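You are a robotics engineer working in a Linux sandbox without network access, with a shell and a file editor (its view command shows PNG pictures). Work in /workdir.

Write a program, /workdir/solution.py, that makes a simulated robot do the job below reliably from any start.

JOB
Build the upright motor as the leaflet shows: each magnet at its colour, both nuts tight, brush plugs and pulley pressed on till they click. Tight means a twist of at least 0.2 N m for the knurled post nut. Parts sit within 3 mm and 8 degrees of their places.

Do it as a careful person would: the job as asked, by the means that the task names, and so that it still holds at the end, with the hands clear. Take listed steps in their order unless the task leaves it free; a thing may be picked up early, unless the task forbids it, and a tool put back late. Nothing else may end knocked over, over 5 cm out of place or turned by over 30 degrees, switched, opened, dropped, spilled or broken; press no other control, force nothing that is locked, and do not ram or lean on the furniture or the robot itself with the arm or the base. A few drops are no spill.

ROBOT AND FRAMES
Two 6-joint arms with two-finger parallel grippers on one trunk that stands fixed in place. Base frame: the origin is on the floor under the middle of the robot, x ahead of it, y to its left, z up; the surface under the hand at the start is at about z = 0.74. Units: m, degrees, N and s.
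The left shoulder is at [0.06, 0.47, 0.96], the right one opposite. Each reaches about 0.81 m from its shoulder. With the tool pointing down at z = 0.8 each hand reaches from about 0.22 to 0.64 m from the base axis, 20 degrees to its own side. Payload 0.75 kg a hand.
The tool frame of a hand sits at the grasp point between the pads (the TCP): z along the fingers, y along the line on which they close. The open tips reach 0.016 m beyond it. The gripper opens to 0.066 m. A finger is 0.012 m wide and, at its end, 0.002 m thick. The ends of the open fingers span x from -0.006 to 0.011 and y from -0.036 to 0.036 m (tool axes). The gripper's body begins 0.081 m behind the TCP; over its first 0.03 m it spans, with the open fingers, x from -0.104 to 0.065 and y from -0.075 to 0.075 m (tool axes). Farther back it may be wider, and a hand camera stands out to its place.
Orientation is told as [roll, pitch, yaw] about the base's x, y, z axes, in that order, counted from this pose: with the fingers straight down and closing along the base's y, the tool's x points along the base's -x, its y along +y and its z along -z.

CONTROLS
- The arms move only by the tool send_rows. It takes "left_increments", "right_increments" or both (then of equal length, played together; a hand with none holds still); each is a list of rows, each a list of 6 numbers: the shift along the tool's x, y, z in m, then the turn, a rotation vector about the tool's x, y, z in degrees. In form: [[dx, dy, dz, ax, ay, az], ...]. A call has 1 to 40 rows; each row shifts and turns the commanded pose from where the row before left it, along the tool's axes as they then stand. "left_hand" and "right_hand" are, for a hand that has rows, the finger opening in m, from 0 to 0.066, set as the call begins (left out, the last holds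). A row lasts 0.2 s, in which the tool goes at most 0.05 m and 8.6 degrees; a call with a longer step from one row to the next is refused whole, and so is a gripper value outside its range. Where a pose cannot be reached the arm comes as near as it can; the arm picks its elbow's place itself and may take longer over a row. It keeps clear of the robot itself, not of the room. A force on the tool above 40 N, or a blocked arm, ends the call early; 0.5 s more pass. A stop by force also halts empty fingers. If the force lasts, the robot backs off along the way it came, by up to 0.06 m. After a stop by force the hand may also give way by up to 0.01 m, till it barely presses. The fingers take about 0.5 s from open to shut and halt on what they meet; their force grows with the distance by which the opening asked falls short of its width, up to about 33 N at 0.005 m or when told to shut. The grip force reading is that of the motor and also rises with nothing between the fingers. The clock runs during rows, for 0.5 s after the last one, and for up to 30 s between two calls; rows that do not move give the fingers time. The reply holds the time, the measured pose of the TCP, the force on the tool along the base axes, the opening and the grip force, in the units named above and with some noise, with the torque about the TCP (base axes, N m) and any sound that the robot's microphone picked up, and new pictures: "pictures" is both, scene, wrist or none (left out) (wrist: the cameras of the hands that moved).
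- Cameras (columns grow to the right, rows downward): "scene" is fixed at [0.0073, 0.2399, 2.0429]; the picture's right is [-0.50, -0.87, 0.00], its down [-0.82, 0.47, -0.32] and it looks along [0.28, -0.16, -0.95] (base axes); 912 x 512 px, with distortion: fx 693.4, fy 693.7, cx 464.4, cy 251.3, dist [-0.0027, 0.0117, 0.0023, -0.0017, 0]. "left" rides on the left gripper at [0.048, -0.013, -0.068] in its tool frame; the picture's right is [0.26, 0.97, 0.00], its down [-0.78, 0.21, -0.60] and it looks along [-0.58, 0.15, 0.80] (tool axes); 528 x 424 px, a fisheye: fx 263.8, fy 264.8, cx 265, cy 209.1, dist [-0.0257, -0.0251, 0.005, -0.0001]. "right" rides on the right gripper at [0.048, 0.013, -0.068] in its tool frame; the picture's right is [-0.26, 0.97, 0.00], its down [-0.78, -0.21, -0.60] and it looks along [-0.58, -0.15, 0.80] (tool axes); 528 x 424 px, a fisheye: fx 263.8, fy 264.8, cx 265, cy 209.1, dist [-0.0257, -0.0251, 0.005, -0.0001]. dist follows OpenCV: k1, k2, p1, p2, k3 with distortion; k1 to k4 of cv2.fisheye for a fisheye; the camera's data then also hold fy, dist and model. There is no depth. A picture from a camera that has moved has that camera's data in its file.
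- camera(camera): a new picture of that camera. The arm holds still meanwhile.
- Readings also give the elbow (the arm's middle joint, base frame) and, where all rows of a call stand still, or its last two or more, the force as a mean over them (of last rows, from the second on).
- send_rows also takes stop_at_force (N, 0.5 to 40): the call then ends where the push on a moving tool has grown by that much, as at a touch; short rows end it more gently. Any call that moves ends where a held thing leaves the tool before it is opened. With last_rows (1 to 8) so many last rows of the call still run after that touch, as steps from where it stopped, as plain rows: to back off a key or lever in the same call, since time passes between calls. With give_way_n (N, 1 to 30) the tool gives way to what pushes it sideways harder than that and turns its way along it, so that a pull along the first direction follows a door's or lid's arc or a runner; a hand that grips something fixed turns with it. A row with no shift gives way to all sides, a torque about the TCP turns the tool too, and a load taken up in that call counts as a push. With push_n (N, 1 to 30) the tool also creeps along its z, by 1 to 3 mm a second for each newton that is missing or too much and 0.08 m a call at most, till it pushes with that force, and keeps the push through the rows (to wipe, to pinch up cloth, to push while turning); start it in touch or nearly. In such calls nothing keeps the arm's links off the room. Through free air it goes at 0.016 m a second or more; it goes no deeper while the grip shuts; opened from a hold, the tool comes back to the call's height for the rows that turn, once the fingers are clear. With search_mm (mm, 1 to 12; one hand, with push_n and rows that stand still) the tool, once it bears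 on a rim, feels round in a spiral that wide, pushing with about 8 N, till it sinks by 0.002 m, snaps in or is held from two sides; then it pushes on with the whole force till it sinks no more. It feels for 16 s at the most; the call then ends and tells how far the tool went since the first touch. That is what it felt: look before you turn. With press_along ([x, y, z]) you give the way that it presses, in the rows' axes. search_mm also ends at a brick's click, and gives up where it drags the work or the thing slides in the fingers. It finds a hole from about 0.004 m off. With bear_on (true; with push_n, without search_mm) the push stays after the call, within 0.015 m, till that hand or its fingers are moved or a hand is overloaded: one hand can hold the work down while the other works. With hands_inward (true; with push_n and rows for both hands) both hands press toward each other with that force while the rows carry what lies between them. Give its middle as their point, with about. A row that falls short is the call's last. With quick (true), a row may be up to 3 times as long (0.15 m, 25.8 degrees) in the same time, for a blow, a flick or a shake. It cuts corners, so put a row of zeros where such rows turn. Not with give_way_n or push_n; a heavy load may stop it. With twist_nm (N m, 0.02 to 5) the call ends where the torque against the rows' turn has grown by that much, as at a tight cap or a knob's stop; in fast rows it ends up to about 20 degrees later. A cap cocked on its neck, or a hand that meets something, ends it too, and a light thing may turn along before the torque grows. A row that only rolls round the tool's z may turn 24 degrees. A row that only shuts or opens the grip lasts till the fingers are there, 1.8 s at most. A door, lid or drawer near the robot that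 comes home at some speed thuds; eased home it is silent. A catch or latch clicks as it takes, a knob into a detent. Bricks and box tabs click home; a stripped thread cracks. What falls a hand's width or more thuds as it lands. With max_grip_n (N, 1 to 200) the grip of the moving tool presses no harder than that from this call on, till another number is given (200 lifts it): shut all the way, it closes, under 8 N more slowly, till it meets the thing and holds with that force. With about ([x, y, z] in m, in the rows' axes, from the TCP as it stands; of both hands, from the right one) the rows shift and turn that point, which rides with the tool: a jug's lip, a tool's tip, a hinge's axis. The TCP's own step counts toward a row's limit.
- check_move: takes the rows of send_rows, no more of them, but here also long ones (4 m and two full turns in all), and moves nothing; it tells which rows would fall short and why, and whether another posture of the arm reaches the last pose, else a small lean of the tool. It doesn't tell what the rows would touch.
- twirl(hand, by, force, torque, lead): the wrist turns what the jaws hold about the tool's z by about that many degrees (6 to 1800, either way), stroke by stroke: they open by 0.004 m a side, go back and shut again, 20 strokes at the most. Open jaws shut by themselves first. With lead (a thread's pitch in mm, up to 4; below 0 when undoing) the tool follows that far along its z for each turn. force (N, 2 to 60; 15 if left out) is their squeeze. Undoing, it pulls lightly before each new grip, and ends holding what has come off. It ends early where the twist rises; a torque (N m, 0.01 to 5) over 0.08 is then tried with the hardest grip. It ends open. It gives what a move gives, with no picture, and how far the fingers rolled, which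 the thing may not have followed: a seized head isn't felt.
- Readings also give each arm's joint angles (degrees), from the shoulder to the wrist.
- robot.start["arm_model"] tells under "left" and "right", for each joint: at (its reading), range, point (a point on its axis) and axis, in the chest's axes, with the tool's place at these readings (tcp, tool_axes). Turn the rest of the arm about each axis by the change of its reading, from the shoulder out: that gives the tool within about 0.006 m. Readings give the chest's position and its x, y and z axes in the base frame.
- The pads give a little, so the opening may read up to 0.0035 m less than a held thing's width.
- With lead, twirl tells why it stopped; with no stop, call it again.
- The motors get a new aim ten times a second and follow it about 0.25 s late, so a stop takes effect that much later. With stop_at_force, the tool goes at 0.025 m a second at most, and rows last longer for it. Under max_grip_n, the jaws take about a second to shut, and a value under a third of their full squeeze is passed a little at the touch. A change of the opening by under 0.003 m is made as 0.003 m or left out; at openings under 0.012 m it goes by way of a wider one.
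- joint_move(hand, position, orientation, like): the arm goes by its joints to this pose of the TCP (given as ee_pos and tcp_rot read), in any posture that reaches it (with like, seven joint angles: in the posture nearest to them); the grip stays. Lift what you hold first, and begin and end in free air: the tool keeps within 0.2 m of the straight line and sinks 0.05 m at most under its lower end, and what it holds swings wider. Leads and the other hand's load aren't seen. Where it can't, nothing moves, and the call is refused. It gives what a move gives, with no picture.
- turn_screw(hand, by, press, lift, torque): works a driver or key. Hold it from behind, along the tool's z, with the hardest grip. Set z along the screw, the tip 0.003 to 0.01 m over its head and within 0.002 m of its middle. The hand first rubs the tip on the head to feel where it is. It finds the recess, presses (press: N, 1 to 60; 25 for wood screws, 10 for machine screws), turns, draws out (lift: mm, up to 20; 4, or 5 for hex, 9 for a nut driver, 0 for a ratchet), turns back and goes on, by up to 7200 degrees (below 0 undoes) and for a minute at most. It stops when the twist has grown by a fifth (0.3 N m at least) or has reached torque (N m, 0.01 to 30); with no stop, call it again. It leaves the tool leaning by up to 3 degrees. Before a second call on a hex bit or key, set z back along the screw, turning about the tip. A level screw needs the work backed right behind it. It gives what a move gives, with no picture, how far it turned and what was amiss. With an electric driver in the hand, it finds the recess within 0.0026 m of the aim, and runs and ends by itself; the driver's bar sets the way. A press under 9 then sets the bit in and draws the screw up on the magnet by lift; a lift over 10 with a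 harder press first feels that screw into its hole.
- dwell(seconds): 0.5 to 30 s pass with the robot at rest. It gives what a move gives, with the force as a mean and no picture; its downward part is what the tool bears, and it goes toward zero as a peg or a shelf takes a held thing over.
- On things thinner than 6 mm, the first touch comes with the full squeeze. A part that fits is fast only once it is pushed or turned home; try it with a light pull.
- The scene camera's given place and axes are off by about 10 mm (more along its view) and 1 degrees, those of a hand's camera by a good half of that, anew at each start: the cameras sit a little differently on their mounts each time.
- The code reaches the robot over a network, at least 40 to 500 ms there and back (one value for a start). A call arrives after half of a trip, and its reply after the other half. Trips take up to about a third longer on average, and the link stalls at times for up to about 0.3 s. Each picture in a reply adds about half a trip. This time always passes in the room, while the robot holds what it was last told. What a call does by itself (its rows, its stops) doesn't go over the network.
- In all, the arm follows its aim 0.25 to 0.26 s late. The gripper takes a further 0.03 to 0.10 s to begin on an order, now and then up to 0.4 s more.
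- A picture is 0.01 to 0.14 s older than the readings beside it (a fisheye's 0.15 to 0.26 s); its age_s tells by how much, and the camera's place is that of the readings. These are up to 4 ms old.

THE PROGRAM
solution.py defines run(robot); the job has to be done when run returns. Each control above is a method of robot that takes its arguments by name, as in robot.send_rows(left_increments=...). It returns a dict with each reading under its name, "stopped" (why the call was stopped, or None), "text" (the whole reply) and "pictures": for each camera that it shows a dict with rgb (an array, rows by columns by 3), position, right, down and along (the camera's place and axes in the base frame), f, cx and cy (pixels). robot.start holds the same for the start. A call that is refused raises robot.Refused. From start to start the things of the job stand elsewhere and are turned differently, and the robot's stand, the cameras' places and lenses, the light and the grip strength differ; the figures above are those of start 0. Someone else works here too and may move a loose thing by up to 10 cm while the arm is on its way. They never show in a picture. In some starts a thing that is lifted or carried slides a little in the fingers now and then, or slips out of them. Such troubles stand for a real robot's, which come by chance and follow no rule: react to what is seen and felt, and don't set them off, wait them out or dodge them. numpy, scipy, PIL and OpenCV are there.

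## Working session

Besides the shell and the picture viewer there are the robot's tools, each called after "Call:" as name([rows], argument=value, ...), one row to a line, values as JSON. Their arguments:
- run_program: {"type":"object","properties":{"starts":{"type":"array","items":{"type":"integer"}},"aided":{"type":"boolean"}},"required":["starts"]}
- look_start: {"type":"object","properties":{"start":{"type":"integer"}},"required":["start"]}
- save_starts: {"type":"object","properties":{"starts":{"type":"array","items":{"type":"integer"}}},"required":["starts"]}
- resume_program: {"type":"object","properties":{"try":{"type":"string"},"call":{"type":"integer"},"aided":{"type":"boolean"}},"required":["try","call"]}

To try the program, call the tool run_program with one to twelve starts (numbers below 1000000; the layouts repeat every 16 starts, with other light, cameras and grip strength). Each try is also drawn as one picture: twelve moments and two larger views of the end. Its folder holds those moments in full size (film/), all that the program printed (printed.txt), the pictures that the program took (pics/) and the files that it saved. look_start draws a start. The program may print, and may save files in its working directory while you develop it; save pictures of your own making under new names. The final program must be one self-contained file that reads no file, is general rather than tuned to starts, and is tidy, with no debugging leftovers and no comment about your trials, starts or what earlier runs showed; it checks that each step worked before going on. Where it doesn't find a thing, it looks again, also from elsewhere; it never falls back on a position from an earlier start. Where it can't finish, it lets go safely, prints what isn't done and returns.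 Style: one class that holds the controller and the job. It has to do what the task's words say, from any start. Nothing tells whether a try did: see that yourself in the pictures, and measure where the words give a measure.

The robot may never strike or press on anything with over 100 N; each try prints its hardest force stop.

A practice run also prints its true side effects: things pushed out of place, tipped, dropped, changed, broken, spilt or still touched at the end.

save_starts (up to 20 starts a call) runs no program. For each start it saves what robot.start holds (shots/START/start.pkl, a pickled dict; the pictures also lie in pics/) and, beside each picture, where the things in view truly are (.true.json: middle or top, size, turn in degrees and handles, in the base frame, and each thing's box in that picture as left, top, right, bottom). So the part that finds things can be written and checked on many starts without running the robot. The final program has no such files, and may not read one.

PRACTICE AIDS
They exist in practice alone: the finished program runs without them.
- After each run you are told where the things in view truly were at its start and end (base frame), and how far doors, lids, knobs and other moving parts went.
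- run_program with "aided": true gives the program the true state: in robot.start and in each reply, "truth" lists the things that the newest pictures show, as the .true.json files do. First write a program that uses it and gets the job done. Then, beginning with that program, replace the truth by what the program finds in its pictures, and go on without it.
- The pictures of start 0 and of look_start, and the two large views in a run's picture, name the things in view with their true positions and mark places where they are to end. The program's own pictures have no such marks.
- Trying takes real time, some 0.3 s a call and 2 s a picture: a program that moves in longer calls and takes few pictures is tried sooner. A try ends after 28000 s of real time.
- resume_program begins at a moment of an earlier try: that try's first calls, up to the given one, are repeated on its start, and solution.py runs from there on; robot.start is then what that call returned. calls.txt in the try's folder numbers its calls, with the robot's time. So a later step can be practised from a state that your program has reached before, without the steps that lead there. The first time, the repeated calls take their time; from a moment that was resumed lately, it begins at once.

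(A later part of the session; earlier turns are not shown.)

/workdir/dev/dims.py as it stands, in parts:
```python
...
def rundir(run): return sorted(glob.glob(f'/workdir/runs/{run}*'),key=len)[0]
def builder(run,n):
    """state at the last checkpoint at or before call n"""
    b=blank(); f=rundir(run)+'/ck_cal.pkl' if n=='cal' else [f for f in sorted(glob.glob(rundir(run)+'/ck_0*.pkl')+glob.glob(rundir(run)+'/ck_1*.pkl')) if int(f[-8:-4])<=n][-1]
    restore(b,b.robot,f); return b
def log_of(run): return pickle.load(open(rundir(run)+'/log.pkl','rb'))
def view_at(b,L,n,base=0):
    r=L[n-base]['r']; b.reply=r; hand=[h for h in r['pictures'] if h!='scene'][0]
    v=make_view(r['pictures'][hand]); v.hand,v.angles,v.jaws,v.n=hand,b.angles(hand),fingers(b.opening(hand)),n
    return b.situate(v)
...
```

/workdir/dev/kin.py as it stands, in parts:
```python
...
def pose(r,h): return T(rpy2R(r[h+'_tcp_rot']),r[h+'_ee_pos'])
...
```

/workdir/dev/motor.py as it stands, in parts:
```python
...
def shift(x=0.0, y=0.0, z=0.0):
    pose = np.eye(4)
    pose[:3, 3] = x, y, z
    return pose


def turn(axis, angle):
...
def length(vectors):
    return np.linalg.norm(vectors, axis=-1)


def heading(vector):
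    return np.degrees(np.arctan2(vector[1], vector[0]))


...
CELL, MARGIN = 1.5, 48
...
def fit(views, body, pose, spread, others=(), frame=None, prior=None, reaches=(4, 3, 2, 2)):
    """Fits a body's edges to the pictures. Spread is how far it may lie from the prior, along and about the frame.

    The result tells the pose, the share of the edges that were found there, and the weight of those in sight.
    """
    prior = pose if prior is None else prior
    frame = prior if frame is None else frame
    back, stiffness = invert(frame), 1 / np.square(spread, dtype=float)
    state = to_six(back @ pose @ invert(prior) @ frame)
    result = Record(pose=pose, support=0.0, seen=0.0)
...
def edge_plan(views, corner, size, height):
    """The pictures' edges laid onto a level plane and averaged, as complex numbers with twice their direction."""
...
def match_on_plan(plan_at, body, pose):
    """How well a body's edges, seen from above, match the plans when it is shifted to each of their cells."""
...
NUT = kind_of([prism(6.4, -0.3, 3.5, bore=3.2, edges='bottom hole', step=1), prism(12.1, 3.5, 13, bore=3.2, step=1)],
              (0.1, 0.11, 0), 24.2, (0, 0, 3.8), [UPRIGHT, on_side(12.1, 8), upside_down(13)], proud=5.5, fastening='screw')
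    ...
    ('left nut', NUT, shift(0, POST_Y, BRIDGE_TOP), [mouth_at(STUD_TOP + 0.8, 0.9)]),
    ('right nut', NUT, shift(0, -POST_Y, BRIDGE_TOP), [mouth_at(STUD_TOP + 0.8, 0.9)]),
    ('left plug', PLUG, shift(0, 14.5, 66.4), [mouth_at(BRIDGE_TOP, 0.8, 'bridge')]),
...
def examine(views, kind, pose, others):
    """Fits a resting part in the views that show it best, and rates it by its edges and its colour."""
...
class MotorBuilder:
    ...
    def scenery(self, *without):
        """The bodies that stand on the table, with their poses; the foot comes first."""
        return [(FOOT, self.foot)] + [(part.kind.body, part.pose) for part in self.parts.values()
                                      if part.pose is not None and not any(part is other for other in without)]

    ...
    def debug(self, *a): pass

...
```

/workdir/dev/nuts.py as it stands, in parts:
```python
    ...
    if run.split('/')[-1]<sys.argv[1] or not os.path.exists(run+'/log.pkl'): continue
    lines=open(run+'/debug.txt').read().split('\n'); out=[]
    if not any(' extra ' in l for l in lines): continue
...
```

```bash
cd /workdir && cat > /tmp/t6.py <<'E'
from dims import *
import motor
for run in ('041_start3','041_start9','041_start4','041_start8','041_start1'):
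    L=log_of(run); D=open(rundir(run)+'/debug.txt').read().split('\n'); u=[int(l.split()[0]) for l in D if 'UPSET right' in l][0]
    n=[int(l.split()[0]) for l in D if ' spotted ' in l and int(l.split()[0])>u][0]; b=builder(run,n); p=b.parts['right nut']; p.pose=None
    ks=[k for k in range(u,n+1) if L[k]['r'].get('pictures')][-4:]; views=[view_at(b,L,k) for k in ks]
    t=[t for k in ks for t in L[k]['r']['truth'] if 'nut' in t['name'] and t['centre'][2]<.8][0]; c=np.array(t['centre'])*1e3
    corner,size=c[:2]-150,(2*np.array((150,150))/CELL).astype(int); plan_at=cache(lambda h:edge_plan(views,corner,size,b.table+h)); rest=NUT.rests[1]
    scores,ways=np.zeros(size,np.float32),np.zeros(size)
    for yaw in range(0,360,6):
        s=match_on_plan(plan_at,NUT.body,turn('z',yaw)@rest); ways[s>scores],scores=yaw,np.maximum(scores,s)
    out=[]
    for r in range(40):
        i,j=np.unravel_index(scores.argmax(),scores.shape); sc=scores[i,j]; cv2.circle(scores,(int(j),int(i)),8,0,-1)
        if length(corner+CELL*np.array([i,j])-c[:2])<12:
            f=examine(views,NUT,shift(*corner+CELL*np.array([i,j]),b.table)@turn('z',ways[i,j])@rest,b.scenery()); out.append((r,round(float(sc),2),ways[i,j],round(f.support,2),round(f.merit,2)))
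    best=max((examine(views,NUT,shift(*c[:2]+d,b.table)@turn('z',y)@rest,b.scenery()) for y in range(0,360,20) for d in ((0,0),)),key=lambda f:f.merit)
    print(run,t['yaw'],out,'sweep',round(best.support,2),round(best.merit,2),round(heading(best.pose[:2,2])))
E
./py /tmp/t6.py
```

```text
041_start3 171.0 [] sweep 0.42 0.37 177
041_start9 151.0 [] sweep 0.51 0.48 -104
041_start4 -111.0 [] sweep 0.73 0.56 -22
041_start8 69.0 [(39, 0.22, np.float64(342.0), np.float64(0.77), np.float64(0.61))] sweep 0.77 0.63 -20
041_start1 131.0 [] sweep 0.68 0.63 42
```

```bash
cd /workdir && wc -l src/*.py && ls dev
```

```text
  104 src/a_geometry.py
  190 src/b_shapes.py
  241 src/c_vision.py
  174 src/d_parts.py
  409 src/e_control.py
  253 src/f_seeing.py
  344 src/g_handling.py
 1715 total
__pycache__
asm.py
bot.py
cal.py
cal2.py
calls.py
cases.py
depths.py
dims.py
drops.py
ed.py
errs.py
fake.py
farpicks.py
feet.py
feet2.py
final.py
g
gaps.py
geofit.py
held.py
kin.py
layouts.py
mag.py
mag2.py
models.py
mont.py
motor.py
motor028.py
motor030.py
motor031.py
moves.py
nuts.py
pecks.py
pic.py
plans.py
plot.py
plugs.py
randplans.py
replay.py
respot.py
rig.py
sol_026.py
strip.py
strokes.py
strokes2.py
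surv.py
toppled.py
tr.py
track.py
upto.py
vis.py
wrapper.py
```

```bash
cd /workdir && cat src/d_parts.py
```

```text
# ------------------------------------------------------------------ the parts
# A part's frame has its origin under its middle and z upward as it sits in the motor.

ALL_ROUND, TWO_WAYS = range(0, 360, 15), (0, 180)
UPRIGHT = np.eye(4)
MAGNET_CHORD = 13.4


def on_side(height, middle, way=90):
    return shift(z=height) @ turn('y', way) @ shift(z=-middle)


def upside_down(height):
    return shift(z=height) @ turn('x', 180)


def is_lying(pose):
    return abs(pose[2, 2]) < 0.7


def kind_of(body, colour, width, hold, rests, spins=ALL_ROUND, bearings=(0,), raised=3, spare_holds=(), skews=(0,),
            flips=False, sunk=0, entry=UPRIGHT, drift=0, proud=0, fastening=None):
    """Describes a kind of part.

    colour: in logs against the table. width, hold, bearings: the span, the point and the directions that the
    fingertips take; on a lying part the point is raised. spare_holds: other widths and points that will do to move it
    about, each with the angle by which it swings round as the fingers shut. skews: sideways leans of the hand for that.
    rests: its poses on the table, the usual one first. spins, flips: the turns that change nothing.
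    sunk: its height when it stands in the parts block. entry: how it is tilted on its way in.
    drift: how far it is led past its seat, along its x, so that a wall guides it. proud: how far it stands above its seat until it is fastened.
    """
    skin = skin_of(body)
    return Record(body=body, skin=skin, colour=colour, width=width, hold=np.array(hold, float), rests=rests, spins=spins,
                  bearings=bearings, raised=raised, spare_holds=spare_holds, skews=skews, flips=flips, sunk=sunk,
                  entry=entry, drift=drift, proud=proud, fastening=fastening, middle=(skin.min(0) + skin.max(0)) / 2)


def magnet(colour):
    """A magnet's origin lies between its lower tips. It goes in with its lower end first along the ring's wall."""
    on_its_back = shift(0, -4, 25.1) @ turn('x', 12) @ on_side(-MAGNET_CHORD, 19.3)
    return kind_of([prism(25.1, 0, 38.6, at=(-MAGNET_CHORD, 0), bore=19.75, arc=(-47.2, 47.2), vivid=True)], colour, 36.8,
                   (3.7, 0, 31), [shift(-5.9), on_its_back, on_side(0, 19.3, -90)], (0,), TWO_WAYS,
                   skews=(0, 10, -10), flips=True, entry=turn('y', -13), drift=5)


RING = kind_of([prism(28.6, 0.4, 31, bore=25.65, edges='bottom sides', step=2),
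                prism(28.05, 31, 32.4, bore=25.65, edges='top', step=2)],
               (-0.46, -0.46, -0.47), 58, (0, 0, 16), [UPRIGHT, on_side(29, 16)], flips=True)
RED_MAGNET, BLUE_MAGNET = magnet((-0.35, -0.95, -1.0)), magnet((-0.9, -0.74, -0.37))
ARMATURE = kind_of([prism(2, 0, 12.8, edges='sides'), prism(17.8, 12.8, 41.3), prism(18, 44.1, 51.2),
                    prism(4.4, 51.2, 51.7, edges='top'), prism(2.9, 51.2, 85, edges='top sides', step=1),
                    prism(1.9, 85, 96.5, edges='sides', step=1), prism(1.05, 96.5, 98, edges='top')],
                   (-0.4, -0.55, -0.62), 36, (0, 0, 42.5), [UPRIGHT, on_side(18, 45)], sunk=9.2)
COLLAR = kind_of([prism(7.3, 0, 8.2, bore=3.5, step=1)], (0.13, 0.18, 0.29), 15, (0, 0, 1.7), [UPRIGHT, on_side(7.4, 3.9)],
                 flips=True)
BRIDGE = kind_of([prism(8, 0, 8, half=(58, 14), step=2,
                        holes=[(0, 0, 3.6), (14.5, 0, 3.1), (-14.5, 0, 3.1), (POST_Y, 0, 3.7), (-POST_Y, 0, 3.7)])],
                 (-0.36, -0.72, -0.77), 28, (0, 0, 1.7), [UPRIGHT], TWO_WAYS,
                 spare_holds=[(28, (side * x, 0, 1.7), swing) for side in (1, -1) for x, swing in ((22, 0), (45, 0), (48, 10), (48, -10))],
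                 skews=(0, 4, -4, 7, -7, 10, -10))
NUT = kind_of([prism(6.4, -0.3, 3.5, bore=3.2, edges='bottom hole', step=1), prism(12.1, 3.5, 13, bore=3.2, step=1)],
              (0.1, 0.11, 0), 24.2, (0, 0, 3.8), [UPRIGHT, on_side(12.1, 8), upside_down(13)], proud=5.5, fastening='screw')
PLUG = kind_of([prism(1.3, 0, 2, edges='bottom', step=1), prism(2.55, 2, 17.2, edges='sides', step=1),
                prism(6.4, 17.2, 29.8, edges='bottom sides', step=1), prism(5.9, 29.8, 30.3, edges='top', step=1),
                prism(3.15, 30.3, 31, edges='top', step=1)],
               (-0.87, -0.88, -0.87), 13, (0, 0, 20), [on_side(6.4, 15.5), upside_down(31)], raised=5,
               spare_holds=[(5.1, (0, 0, 9), 0)], sunk=5.3, proud=1.3, fastening='press')
PULLEY = kind_of([prism(14.1, 0.4, 2.4, edges='bottom sides', step=1.2), prism(11, 2.4, 9.6, edges=''),
                  prism(14.1, 9.6, 11.3, edges='bottom sides', step=1.2), prism(13.5, 11.3, 12, bore=2.7, edges='top', step=1.2)],
                 (0.14, 0.04, -0.6), 28, (0, 0, 1.7), [UPRIGHT, on_side(14.1, 6)], raised=4.3, flips=True, proud=1,
                 fastening='press')
BLOCK = kind_of([prism(0, 0, 22, half=(25, 62), step=3, holes=[(0, 33, 5.5), (0, -13.5, 3.2), (0, -46, 3.2)])],
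                (0.01, -0.1, -0.28), 50, (0, 0, 11), [UPRIGHT], (0,))

FINGERTIP, TOE = np.array([3.3, 0, 16]), np.array([7.0, 0, 16])
SIGHT = np.array([-0.47, 0, 0.88])  # from the hand's camera to the fingertips
KEY_TOP, BRIDGE_TOP, SHOULDER, SHAFT_TOP = 22.6, 83.0, 99.5, 112.5


def mouth_at(height, play, host=None, aside=0):
    """An opening that a part's lower end has to find: on a fitted host or on the foot, best met aside of its middle."""
    return Record(height=height, play=play, host=host, aside=aside)


# The leaflet's steps: name, kind, seat on the foot, and the mouths on the way down.
MAGNET_MOUTHS = [mouth_at(45.8, 2.2, 'ring', aside=-2)]
STEPS = (
    ('ring', RING, shift(z=13.8), [mouth_at(KEY_TOP, 1.3)]),
    ('red magnet', RED_MAGNET, turn('z', 90) @ shift(MAGNET_CHORD, 0, 16.4), MAGNET_MOUTHS),
    ('blue magnet', BLUE_MAGNET, turn('z', -90) @ shift(MAGNET_CHORD, 0, 16.4), MAGNET_MOUTHS),
    ('armature', ARMATURE, shift(z=14.5), [mouth_at(42.4, 2.0), mouth_at(23, 0.9)]),
    ('collar', COLLAR, shift(z=66.3), [mouth_at(SHAFT_TOP, 2.0, 'armature'), mouth_at(SHOULDER, 0.9, 'armature')]),
    ('bridge', BRIDGE, shift(z=75) @ turn('z', 90),
     [mouth_at(SHAFT_TOP, 2.0, 'armature'), mouth_at(SHOULDER, 1.1), mouth_at(STUD_TOP, 0.9)]),
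    ('left nut', NUT, shift(0, POST_Y, BRIDGE_TOP), [mouth_at(STUD_TOP + 0.8, 0.9)]),
    ('right nut', NUT, shift(0, -POST_Y, BRIDGE_TOP), [mouth_at(STUD_TOP + 0.8, 0.9)]),
    ('left plug', PLUG, shift(0, 14.5, 66.4), [mouth_at(BRIDGE_TOP, 0.8, 'bridge')]),
    ('right plug', PLUG, shift(0, -14.5, 66.4), [mouth_at(BRIDGE_TOP, 0.8, 'bridge')]),
    ('pulley', PULLEY, shift(z=SHOULDER), [mouth_at(SHAFT_TOP, 1.0, 'armature')]))


def turns_freely(kind, pose):
    return kind.spins is ALL_ROUND and not is_lying(pose)


def lines_up(kind, seat, pose, lenience=1.0):
    """Whether a pose lies straight over a seat."""
    off = to_six(invert(seat) @ pose)
    spin = 0 if kind.spins is ALL_ROUND else off[5]
    return length(off[:2]) < 2.6 * lenience and np.hypot(length(off[3:5]), spin) < 7 * lenience


def carries_for(kind, toppled):
    """The ways to hold a part: hand, tool pose in the part's frame, width, and whether that will do to put it in.

    A lying part is taken with the fingertips past its widest line.
    """
    holds = [(kind.width, kind.hold + [0, 0, kind.raised * toppled], 0), *kind.spare_holds]
    leans = [side * lean for side in (1, -1) for lean in (35, 40, 45, 50, *range(60, 141, 10))] if toppled else range(-55, 56, 5)
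    for hand, lean, bearing, hold, skew in product(HANDS, leans, kind.bearings, holds, kind.skews):
        width, at, swing = hold[0], shift(*hold[1]), hold[2]
        depth = 2.2 + 2.8 * np.sin(np.radians(lean)) ** 8 if toppled else 0
        grip = at @ turn('z', bearing + swing) @ turn('x', skew) @ turn('y', -lean) @ POINTING_DOWN @ shift(*[0, 0, depth] - FINGERTIP)
        yield Record(hand=hand, grip=grip, width=width, swing=at @ turn('z', swing) @ invert(at), clumsy=1 + abs(swing) / 3,
                     exact=hold is holds[0] and not skew and (toppled or abs(lean) <= 40))


def equivalents(kind, poses, skews=(0,)):
    """For each of the poses, all those that look the same and can be gripped as well."""
    lying = is_lying(poses[0])
    spins = np.add.outer(TWO_WAYS, skews).ravel() if lying and kind.spins is ALL_ROUND else kind.spins
    flips = [UPRIGHT, upside_down(2 * kind.middle[2])] if lying and kind.flips else [UPRIGHT]
    return np.array(poses)[:, None] @ np.array([turn('z', spin) @ flip for spin in spins for flip in flips])


def clearance(body, pose, cloud):
    """About how far a body of convex solids stays from a cloud of points."""
    local = apply(invert(pose), cloud[length(cloud - pose[:3, 3]) < 200])
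    return min((local @ solid.planes[:, :3].T + solid.planes[:, 3]).max(1).min(initial=50) for solid in body)


def fit_resting(views, kind, poses, others, unevenness=0.3):
    """Fits a part that rests on the table, starting from each of the poses."""
    frame = shift(*apply(poses[0], kind.middle))
    spread = [2, 2, unevenness, 0.02, 0.02, 0.01 if turns_freely(kind, poses[0]) else 4]
    return best_fit(views, kind.body, poses, spread, others, frame=frame)


def likely_places(plan_at, free, kind, rest):
    """The poses of a resting part, from the plans' corner, at which its edges match best."""
    yaws = (0,) if turns_freely(kind, rest) else range(0, 180 if kind.spins is TWO_WAYS else 360, 6)
    scores, ways = np.zeros(free.shape, np.float32), np.zeros(free.shape)
    for yaw in yaws:
        score = match_on_plan(plan_at, kind.body, turn('z', yaw) @ rest) * free
        ways[score > scores], scores = yaw, np.maximum(scores, score)
    for _ in range(5):
        i, j = np.unravel_index(scores.argmax(), scores.shape)
        cv2.circle(scores, (int(j), int(i)), 8, 0, -1)
        yield shift(CELL * i, CELL * j) @ turn('z', ways[i, j]) @ rest


def examine(views, kind, pose, others):
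    """Fits a resting part in the views that show it best, and rates it by its edges and its colour."""
    def clearness(view):
        return in_sight(view, apply(pose, kind.skin[::5]), others).mean() ** 2 / length(view.camera[:3, 3] - pose[:3, 3])

    views = sorted(views, key=clearness)[-4:]
    found = fit_resting(views, kind, [pose], others)
    tints = [colour for colour in (tint(view, kind.body, found.pose, others) for view in views) if colour is not None]
    off = np.median(tints, 0) - kind.colour if tints else np.full(3, 9.0)
    found.merit = found.support * found.seen / (found.seen + 8) - (length(off - off.mean()) ** 2 + off.mean() ** 2 / 2)
    return found
```

```bash
cd /workdir && sed -n 1,330p src/g_handling.py
```

```text
    # ---------------------------------------------------------- taking and putting

    def reach_for(self, part, plan):
        """Brings the open fingers down on either side of a loose part, measuring it on the way."""
        hand, across = plan.hand, (part.pose @ plan.grip)[:3, 1]
        rise = apply(part.pose, part.kind.skin)[:, 2].max() - apply(part.pose @ plan.grip, FINGERTIP)[2] + 10
        above = shift(*rise * ([0, 0, 1] - across[2] * across) / (1 - across[2] ** 2))
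        self.make_way_for(hand)
        self.travel(hand, self.reachable(hand, shift(z=28) @ above @ part.pose @ plan.grip), WIDE_OPEN)
        view = self.look(hand)
        self.confirm(part, view, 12)
        self.confirm_neighbours(part, view)
        part.failures.append(plan)  # until it has come off
        goal = part.pose @ plan.grip
        self.glide(hand, above @ goal, opening=self.free_opening(hand, goal, part))
        tolerance = np.clip((self.opening(hand) - part.width) / 6, 1.2, 2)
        self.settle(hand, above @ goal, tolerance)
        self.confirm(part, self.look(hand), 4)
        goal = part.pose @ plan.grip
        sunk = self.table + 0.6 - apply(goal, skin_of(fingers(self.opening(hand))))[:, 2].min()
        goal[2, 3] += max(sunk, 0)
        self.glide(hand, goal, pace=4)
        self.settle(hand, goal, tolerance, 2)
        self.debug('at grasp', None, None, None, (to_six(invert(goal) @ self.tool(hand)), self.tool(hand)[2, 3] - goal[2, 3], sunk, self.opening(hand), self.reply[hand + '_wrist_force']))
        if self.tool(hand)[2, 3] > goal[2, 3] + 3.5:
            self.lift(hand, 30)
            self.lose(part, part.pose, 'is in the way of the fingers')
        if sunk > 0 and abs(across[2]) > 0.06:  # of two fingers at unlike heights, the lower one is to feel the table
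            self.glide(hand, shift(z=-3) @ self.tool(hand))
            self.debug('felt', None, None, None, (self.tool(hand)[2, 3] - goal[2, 3], self.reply[hand + '_wrist_force']))

    def pick(self, part, plan):
        hand, arm = plan.hand, self.arms[plan.hand]
        part.pose, part.width = plan.start, plan.width
        self.reach_for(part, plan)
        opening, tool = self.opening(hand), self.tool(hand)
        if self.squeeze(hand, 0, max_grip_n=200, may_stop=True):
            tool = self.tool(hand)
        self.debug('shut', None, None, None, (self.opening(hand), self.reply[hand + '_finger_force'], self.reply[hand + '_wrist_force']))
        if abs(self.opening(hand) + 1 - part.width) > min(4, part.width / 2 + 0.5):
            self.squeeze(hand, opening, may_stop=True)
            self.lose(part, part.pose, 'was not gripped well')
        grip = invert(part.pose) @ tool
        part.grip = invert(plan.swing) @ grip @ shift(y=(invert(grip) @ plan.grip)[1, 3])
        part.home, part.pose, arm.held = part.pose @ plan.swing, None, part
        part.struck, part.illusion = False, 0.0
        self.lift(hand, 30)
        self.refit_held(hand, self.look(hand))

    def let_go(self, hand, pose):
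        arm = self.arms[hand]
        part, arm.held = arm.held, None
        part.pose = pose
        self.squeeze(hand, self.free_opening(hand, self.tool(hand), part))
        self.lift(hand, 36)

    def set_down(self, hand, pose):
        """Puts the held part on the table."""
        part = self.arms[hand].held
        self.travel(hand, self.reachable(hand, shift(z=25) @ pose @ part.grip))
        self.refit_held(hand, self.look(hand))
        self.glide(hand, shift(z=8) @ pose @ part.grip)
        self.settle(hand, shift(z=8) @ pose @ part.grip, 2.0, 3)
        self.glide(hand, shift(z=-3) @ pose @ part.grip, pace=2)
        self.debug('set down', None, None, None, to_six(invert(pose) @ self.carried(hand)))
        self.let_go(hand, shift(*self.carried(hand)[:2, 3] - pose[:2, 3]) @ pose)

    def empty_hands(self):
        for hand, arm in self.arms.items():
            if arm.held:
                self.set_down(hand, self.place_for(hand))

    # ---------------------------------------------------------- putting a part in

    def over_seat(self, seat, mouth, height=0):
        """The true pose of a part on its way down to its seat, at a height over one of its mouths."""
        pose = shift(z=mouth.height + height - seat[2, 3]) @ seat @ shift(mouth.aside)
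        result = self.foot @ pose
        if mouth.host:
            host = self.parts[mouth.host]
            result[:2, 3] = (host.pose @ invert(host.seat) @ pose)[:2, 3]
        return result

    def align(self, hand, seat):
        """Holds the part just over its first mouth and measures both anew."""
        part = self.arms[hand].held
        mouth = part.mouths[0]
        self.travel(hand, self.reachable(hand, self.over_seat(seat, mouth, 18) @ part.grip, 594))
        for hover, tolerance in ((12, 2.5), (6, 1.2), (6, 1.2)):
            before = self.over_seat(seat, mouth, hover) @ part.grip
            self.settle(hand, before, tolerance, point=invert(part.grip)[:3, 3])
            view = self.look(hand)
            seen = self.refit_held(hand, view)
            self.refit_motor(view)
            if mouth.host:
                self.refit_host(self.parts[mouth.host], view)
            change = to_six(invert(before) @ self.over_seat(seat, mouth, hover) @ part.grip)
            if seen and hover == 6 and length(change) < 1.2:
                return
        if not seen:
            raise RuntimeError(f'the {part.name} cannot be made out between the fingers')

    def thread(self, hand, place, play, lift, doubt, pecks):
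        """Pecks about a true point, ever deeper, until the held part's lower end sinks in or shifts in the fingers."""
        arm, part, width = self.arms[hand], self.arms[hand].held, self.opening(hand)
        point, spots = invert(part.grip)[:3, 3], lattice((4.5, 4.5), (0.3, 0.3))
        sight = (self.tool(hand)[:3, :3] @ SIGHT)[:2]
        vague = (0.45 / (sight @ sight + 1e-6) + 0.4) * (spots @ sight) ** 2
        belief = np.exp(-0.5 * (length(spots) ** 2 - vague) / doubt ** 2)
        nearby = length(spots[:, None] - spots) < play
        q = self.aims(hand)
        for _ in range(3):
            self.bounce(hand, q, lift - 8)
            at = self.carried(hand)[:3, 3] - place
            self.debug('dry', None, None, None, at)
            if length(at[:2]) < 1.8:
                break
            q = self.steer(hand, q, point, np.r_[-0.7 * at[:2], 0])
        q = joints(arm.shoulder, shift(z=-5.2 - at[2]) @ arm.command)
        for _ in range(max(round(pecks * 0.9 / play), 3)):
            aim = spots[(nearby @ belief).argmax()]
            q = self.steer(hand, q, point, np.r_[0.7 * (aim - at[:2]), -0.4])
            self.bounce(hand, q, lift)
            if -2.3 < self.carried(hand)[2, 3] - place[2] < -1.1:
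                self.send(hand, [joints(arm.shoulder, shift(z=-4) @ arm.command)], give_way_n=30)
            at = self.carried(hand)[:3, 3] - place
            self.debug('peck', None, None, None, (place[2] - self.table, aim, at, self.reply[hand + '_wrist_force'], self.opening(hand)))
            if at[2] < -2.3:
                excess = at[:2] * max(1 - 0.7 * play / length(at[:2]), 0)
                part.grip = invert(shift(*-excess) @ self.carried(hand)) @ self.tool(hand)
                return True
            if abs(self.opening(hand) - width) > 0.5:
                break
            belief *= 1 - 0.8 * np.exp(-0.5 * (length(spots - at[:2]) / (0.6 * play)) ** 2)
        return False

    def lower(self, hand, goal):
        """Lowers the held part toward a true pose, and tells how far above it the part has stayed."""
        self.glide(hand, shift(*goal[:3, 3] - self.carried(hand)[:3, 3]) @ self.tool(hand), pace=3)
        self.debug('lower', None, None, None, (goal[2, 3] - self.table, self.carried(hand)[:3, 3] - goal[:3, 3], self.reply[hand + '_wrist_force']))
        return self.carried(hand)[2, 3] - goal[2, 3]

    def slide(self, hand, goal):
        """Steers the held part's lower end down a slant to a true point, and tells how far above that it has stayed."""
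        arm, start = self.arms[hand], self.carried(hand)[:3, 3]
        for aim in np.linspace(start, goal, 9)[1:]:
            q = joints(arm.shoulder, shift(z=(goal[2] - start[2]) / 8) @ arm.command)
            way = 0.8 * (aim - self.carried(hand)[:3, 3]) * [1, 1, 0]
            self.send(hand, [self.steer(hand, q, invert(arm.held.grip)[:3, 3], way)])
            self.debug('slide', None, None, None, (aim[2] - self.table, self.carried(hand)[:3, 3] - aim, self.reply[hand + '_wrist_force']))
        return self.carried(hand)[2, 3] - goal[2]

    def enter(self, hand, seat, doubt, pecks):
        """Takes the held part through its mouths and down to its seat. Tells whether it has got there."""
        part = self.arms[hand].held
        for mouth in part.mouths:
            depth = part.mouths[0].height - mouth.height
            if depth and self.lower(hand, self.over_seat(seat, mouth, 3)) > 6:
                return False
            lift = min(depth + 9, 27) if depth else 27
            if not self.thread(hand, self.over_seat(seat, mouth)[:3, 3], mouth.play, lift, doubt, pecks):
                return False
        if part.kind.drift:
            return self.slide(hand, apply(self.foot @ seat, [part.kind.drift, 0, -1])) < 3.8
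        return self.lower(hand, self.over_seat(seat, mouth, seat[2, 3] + part.kind.proud - 3 - mouth.height)) < 7

    def put_in(self, part, plan):
        hand, self.clicked = plan.hand, False
        for doubt, pecks in ((0.9, 5), (1.3, 6), (1.7, 8), (2.0, 8)):
            self.align(hand, plan.seat)
            if length(to_six(invert(plan.grip) @ part.grip)[3:]) > 12:
                raise RuntimeError(f'the {part.name} has turned between the fingers')
            if self.enter(hand, plan.seat, doubt, pecks) or self.clicked:
                break
            part.struck = True
        else:
            raise RuntimeError(f'the {part.name} does not go in')
        if part.kind.fastening == 'press':
            self.press(hand, apply(invert(part.grip), part.kind.hold), 25)
        part.fitted = True
        self.let_go(hand, self.foot @ shift(z=part.kind.proud) @ part.seat)
        self.check_seated(hand, part, part.kind.proud)

    def bring(self, part):
        """Takes a loose part to its seat, by way of the table where one carry will not do."""
        for _ in range(4):
            plan = self.plan_carry(part)
            self.pick(part, plan)
            if plan.seat is not None:
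                self.put_in(part, plan)
                return
            self.set_down(plan.hand, plan.end @ plan.swing)
            part.failures.pop()
        raise RuntimeError(f'the {part.name} gets no nearer to its place')

    # ---------------------------------------------------------- pressing home

    def press(self, hand, point, most):
        """Presses down ever harder at a point on the tool, until something clicks."""
        q = self.aims(hand)
        for force in range(5, most + 1, 5):
            if self.clicked or not self.send(hand, [self.loaded(hand, q, point, force)], rest=2, may_stop=True):
                break
            self.debug('press', None, None, None, (force, apply(invert(self.foot) @ self.tool(hand), point), self.reply[hand + '_wrist_force']))
        self.send(hand, [q], may_stop=True)

    def press_home(self, part):
        """Presses on a part with the fingertips; they straddle the shaft that comes through the pulley."""
        top, opening = [0, 0, 2 * part.kind.middle[2]], 9 if part.kind is PULLEY else 0
        hand, tool = self.stance_over(part, apply(part.pose, top), opening)
        self.make_way_for(hand)
        self.travel(hand, self.reachable(hand, shift(z=30) @ tool), 40)
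        self.gap_under(part, self.look(hand))
        tool = shift(*apply(part.pose, top) - apply(tool, TOE)) @ tool
        self.glide(hand, shift(z=9) @ tool, opening=opening)
        self.settle(hand, shift(z=9) @ tool, tries=7)
        self.glide(hand, shift(z=-2) @ tool, pace=2)
        self.press(hand, TOE, 45)
        self.lift(hand, 40)
        self.squeeze(hand, 40)
        self.check_seated(hand, part, 0)
        if not self.clicked:
            raise RuntimeError(f'the {part.name} has not clicked')

    # ---------------------------------------------------------- the nuts

    def nut_stance(self, hand, nut, height):
        """Tool pose with the wrist's axis through a nut and the fingertips at a height, as upright as the arm reaches."""
        shoulder, at = self.arms[hand].shoulder, apply(self.foot, [*nut.seat[:2, 3], height])
        lean = np.degrees(np.arcsin(max(length(at[:2] - shoulder[:2]) - 582, 0) / (WRIST_TO_TCP + FINGERTIP[2])))
        return shift(*at) @ turn('z', heading(at - shoulder)) @ turn('y', -lean) @ POINTING_DOWN @ shift(z=-FINGERTIP[2])

    def leave_nut(self, hand, nut, why):
        self.squeeze(hand, NUT_OPENING + 6)
        self.lift(hand, 30)
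        raise RuntimeError(f'the fingers {why} the {nut.name}')

    def wind_back(self, hand, nut, angle, point):
        """Opens, turns the wrist back to an angle and brings a point on the tool back into the nut."""
        for attempt in range(4):
            off = apply(self.tool(hand), point) - apply(self.foot @ nut.seat, [0, 0, 7.5])
            if attempt and length(off) < 2:
                break
            q = self.steer(hand, self.aims(hand), point, -0.5 * off)
            self.send(hand, [q], opening=NUT_OPENING)
            if self.roll(hand, angle - q[5], 23, wait=3 if attempt else 0, twist_nm=0.1):
                self.leave_nut(hand, nut, 'have caught on')
        self.debug('centred', None, None, None, (attempt, off))

    def tighten(self, hand, nut):
        """Turns a nut with the hardest grip, pressing down to hold the foot. Tells the highest twist that it has taken."""
        self.wind_back(hand, nut, -38, np.array([2.2, 0, 14]))
        self.roll(hand, 10, 4)
        friction, twists = self.wrist_torque(hand), [0.0]
        self.squeeze(hand, 0, max_grip_n=200)
        q = self.aims(hand)
        self.send(hand, [self.loaded(hand, q, FINGERTIP, 6)], rest=2)
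        self.debug('loaded', None, None, None, (self.opening(hand), apply(invert(self.foot) @ self.tool(hand), FINGERTIP), self.reply[hand + '_wrist_force']))
        while len(twists) < 12 and max(twists) < AMPLE_TWIST and self.opening(hand) > NUT.width - 4:
            self.roll(hand, 4.5, 1.6)
            twists.append(self.wrist_torque(hand) - friction)
        self.debug('twists', None, None, None, (self.reply[hand + '_finger_force'], friction, np.array(twists[1:]), apply(invert(self.foot) @ self.tool(hand), FINGERTIP)))
        self.send(hand, [np.r_[q[:5], self.angles(hand)[5]]], may_stop=True)
        self.squeeze(hand, NUT_OPENING)
        return max(twists)

    def run_down(self, hand, nut):
        """Turns a nut in strokes until it is down on the bridge: lightly at first, then firmly enough to feel it land."""
        arm, signs = self.arms[hand], 0
        for _ in range(16):
            self.wind_back(hand, nut, -140, np.array([0, 0, 16.0]))
            gap = self.gap_under(nut, self.look(hand))
            if gap == np.inf:
                self.check_seated(hand, nut, NUT.proud)
                raise RuntimeError(f'the {nut.name} was out of sight')
            signs += gap < 0.3
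            upward = arm.command[2, 3] - self.reading(hand)[2, 3] - 2.5
            if gap > NUT.proud - 1 and upward > 0:  # a nut that is not yet on its thread would rise with the arm
                self.send(hand, [joints(arm.shoulder, shift(z=-upward) @ arm.command)])
            grip, step, twist = (9, 14, 0.06) if gap > 2.8 else (24, 9, 0.08)
            stopped = self.roll(hand, 280, step, wait=7, opening=0, max_grip_n=grip, twist_nm=twist)
            if self.opening(hand) < NUT.width - 2.2:
                self.leave_nut(hand, nut, 'have slipped off')
            if stopped and gap < 2.5 or signs > 2:
                return
        raise RuntimeError(f'the {nut.name} does not run down')

    def screw_down(self, nut):
        hand = self.nearer_hand(nut.pose)
        self.make_way_for(hand)
        self.travel(hand, self.reachable(hand, self.nut_stance(hand, nut, 118), 594), NUT_OPENING)
        self.refit_motor(self.look(hand))
        self.glide(hand, self.nut_stance(hand, nut, 95), pace=4)
        self.settle(hand, self.nut_stance(hand, nut, 95), 1.5)
        self.roll(hand, -140 - self.aims(hand)[5], 23, wait=3)  # the arm sags onto its aim while the wrist turns
        self.run_down(hand, nut)
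        tight = any(self.tighten(hand, nut) >= twist for twist in (AMPLE_TWIST, 1.25 * TIGHT_TWIST, TIGHT_TWIST))
        self.lift(hand, 30)
        self.check_seated(hand, nut, 0)
        if not tight:
            raise RuntimeError(f'the {nut.name} is not tight')

    # ---------------------------------------------------------- the job

    def install(self, part):
        """Does one step of the leaflet, and begins it anew after a mishap. Tells whether it is done."""
        for _ in range(6):
            try:
                self.empty_hands()
                self.find(part)
                if not part.fitted:
                    self.bring(part)
                if part.kind.fastening == 'screw':
                    self.screw_down(part)
                elif part.kind.fastening == 'press' and not self.clicked:
                    self.press_home(part)
                part.done, part.pose = True, self.foot @ part.seat
                return True
            except RuntimeError as mishap:
                print(f'{part.name}: {mishap}')
                self.debug('MISHAP', None, None, None, mishap)
        return False

    def stand_clear(self):
        for _ in range(3):
            try:
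                self.empty_hands()
                for hand in HANDS:
                    self.park(hand)
                return
```

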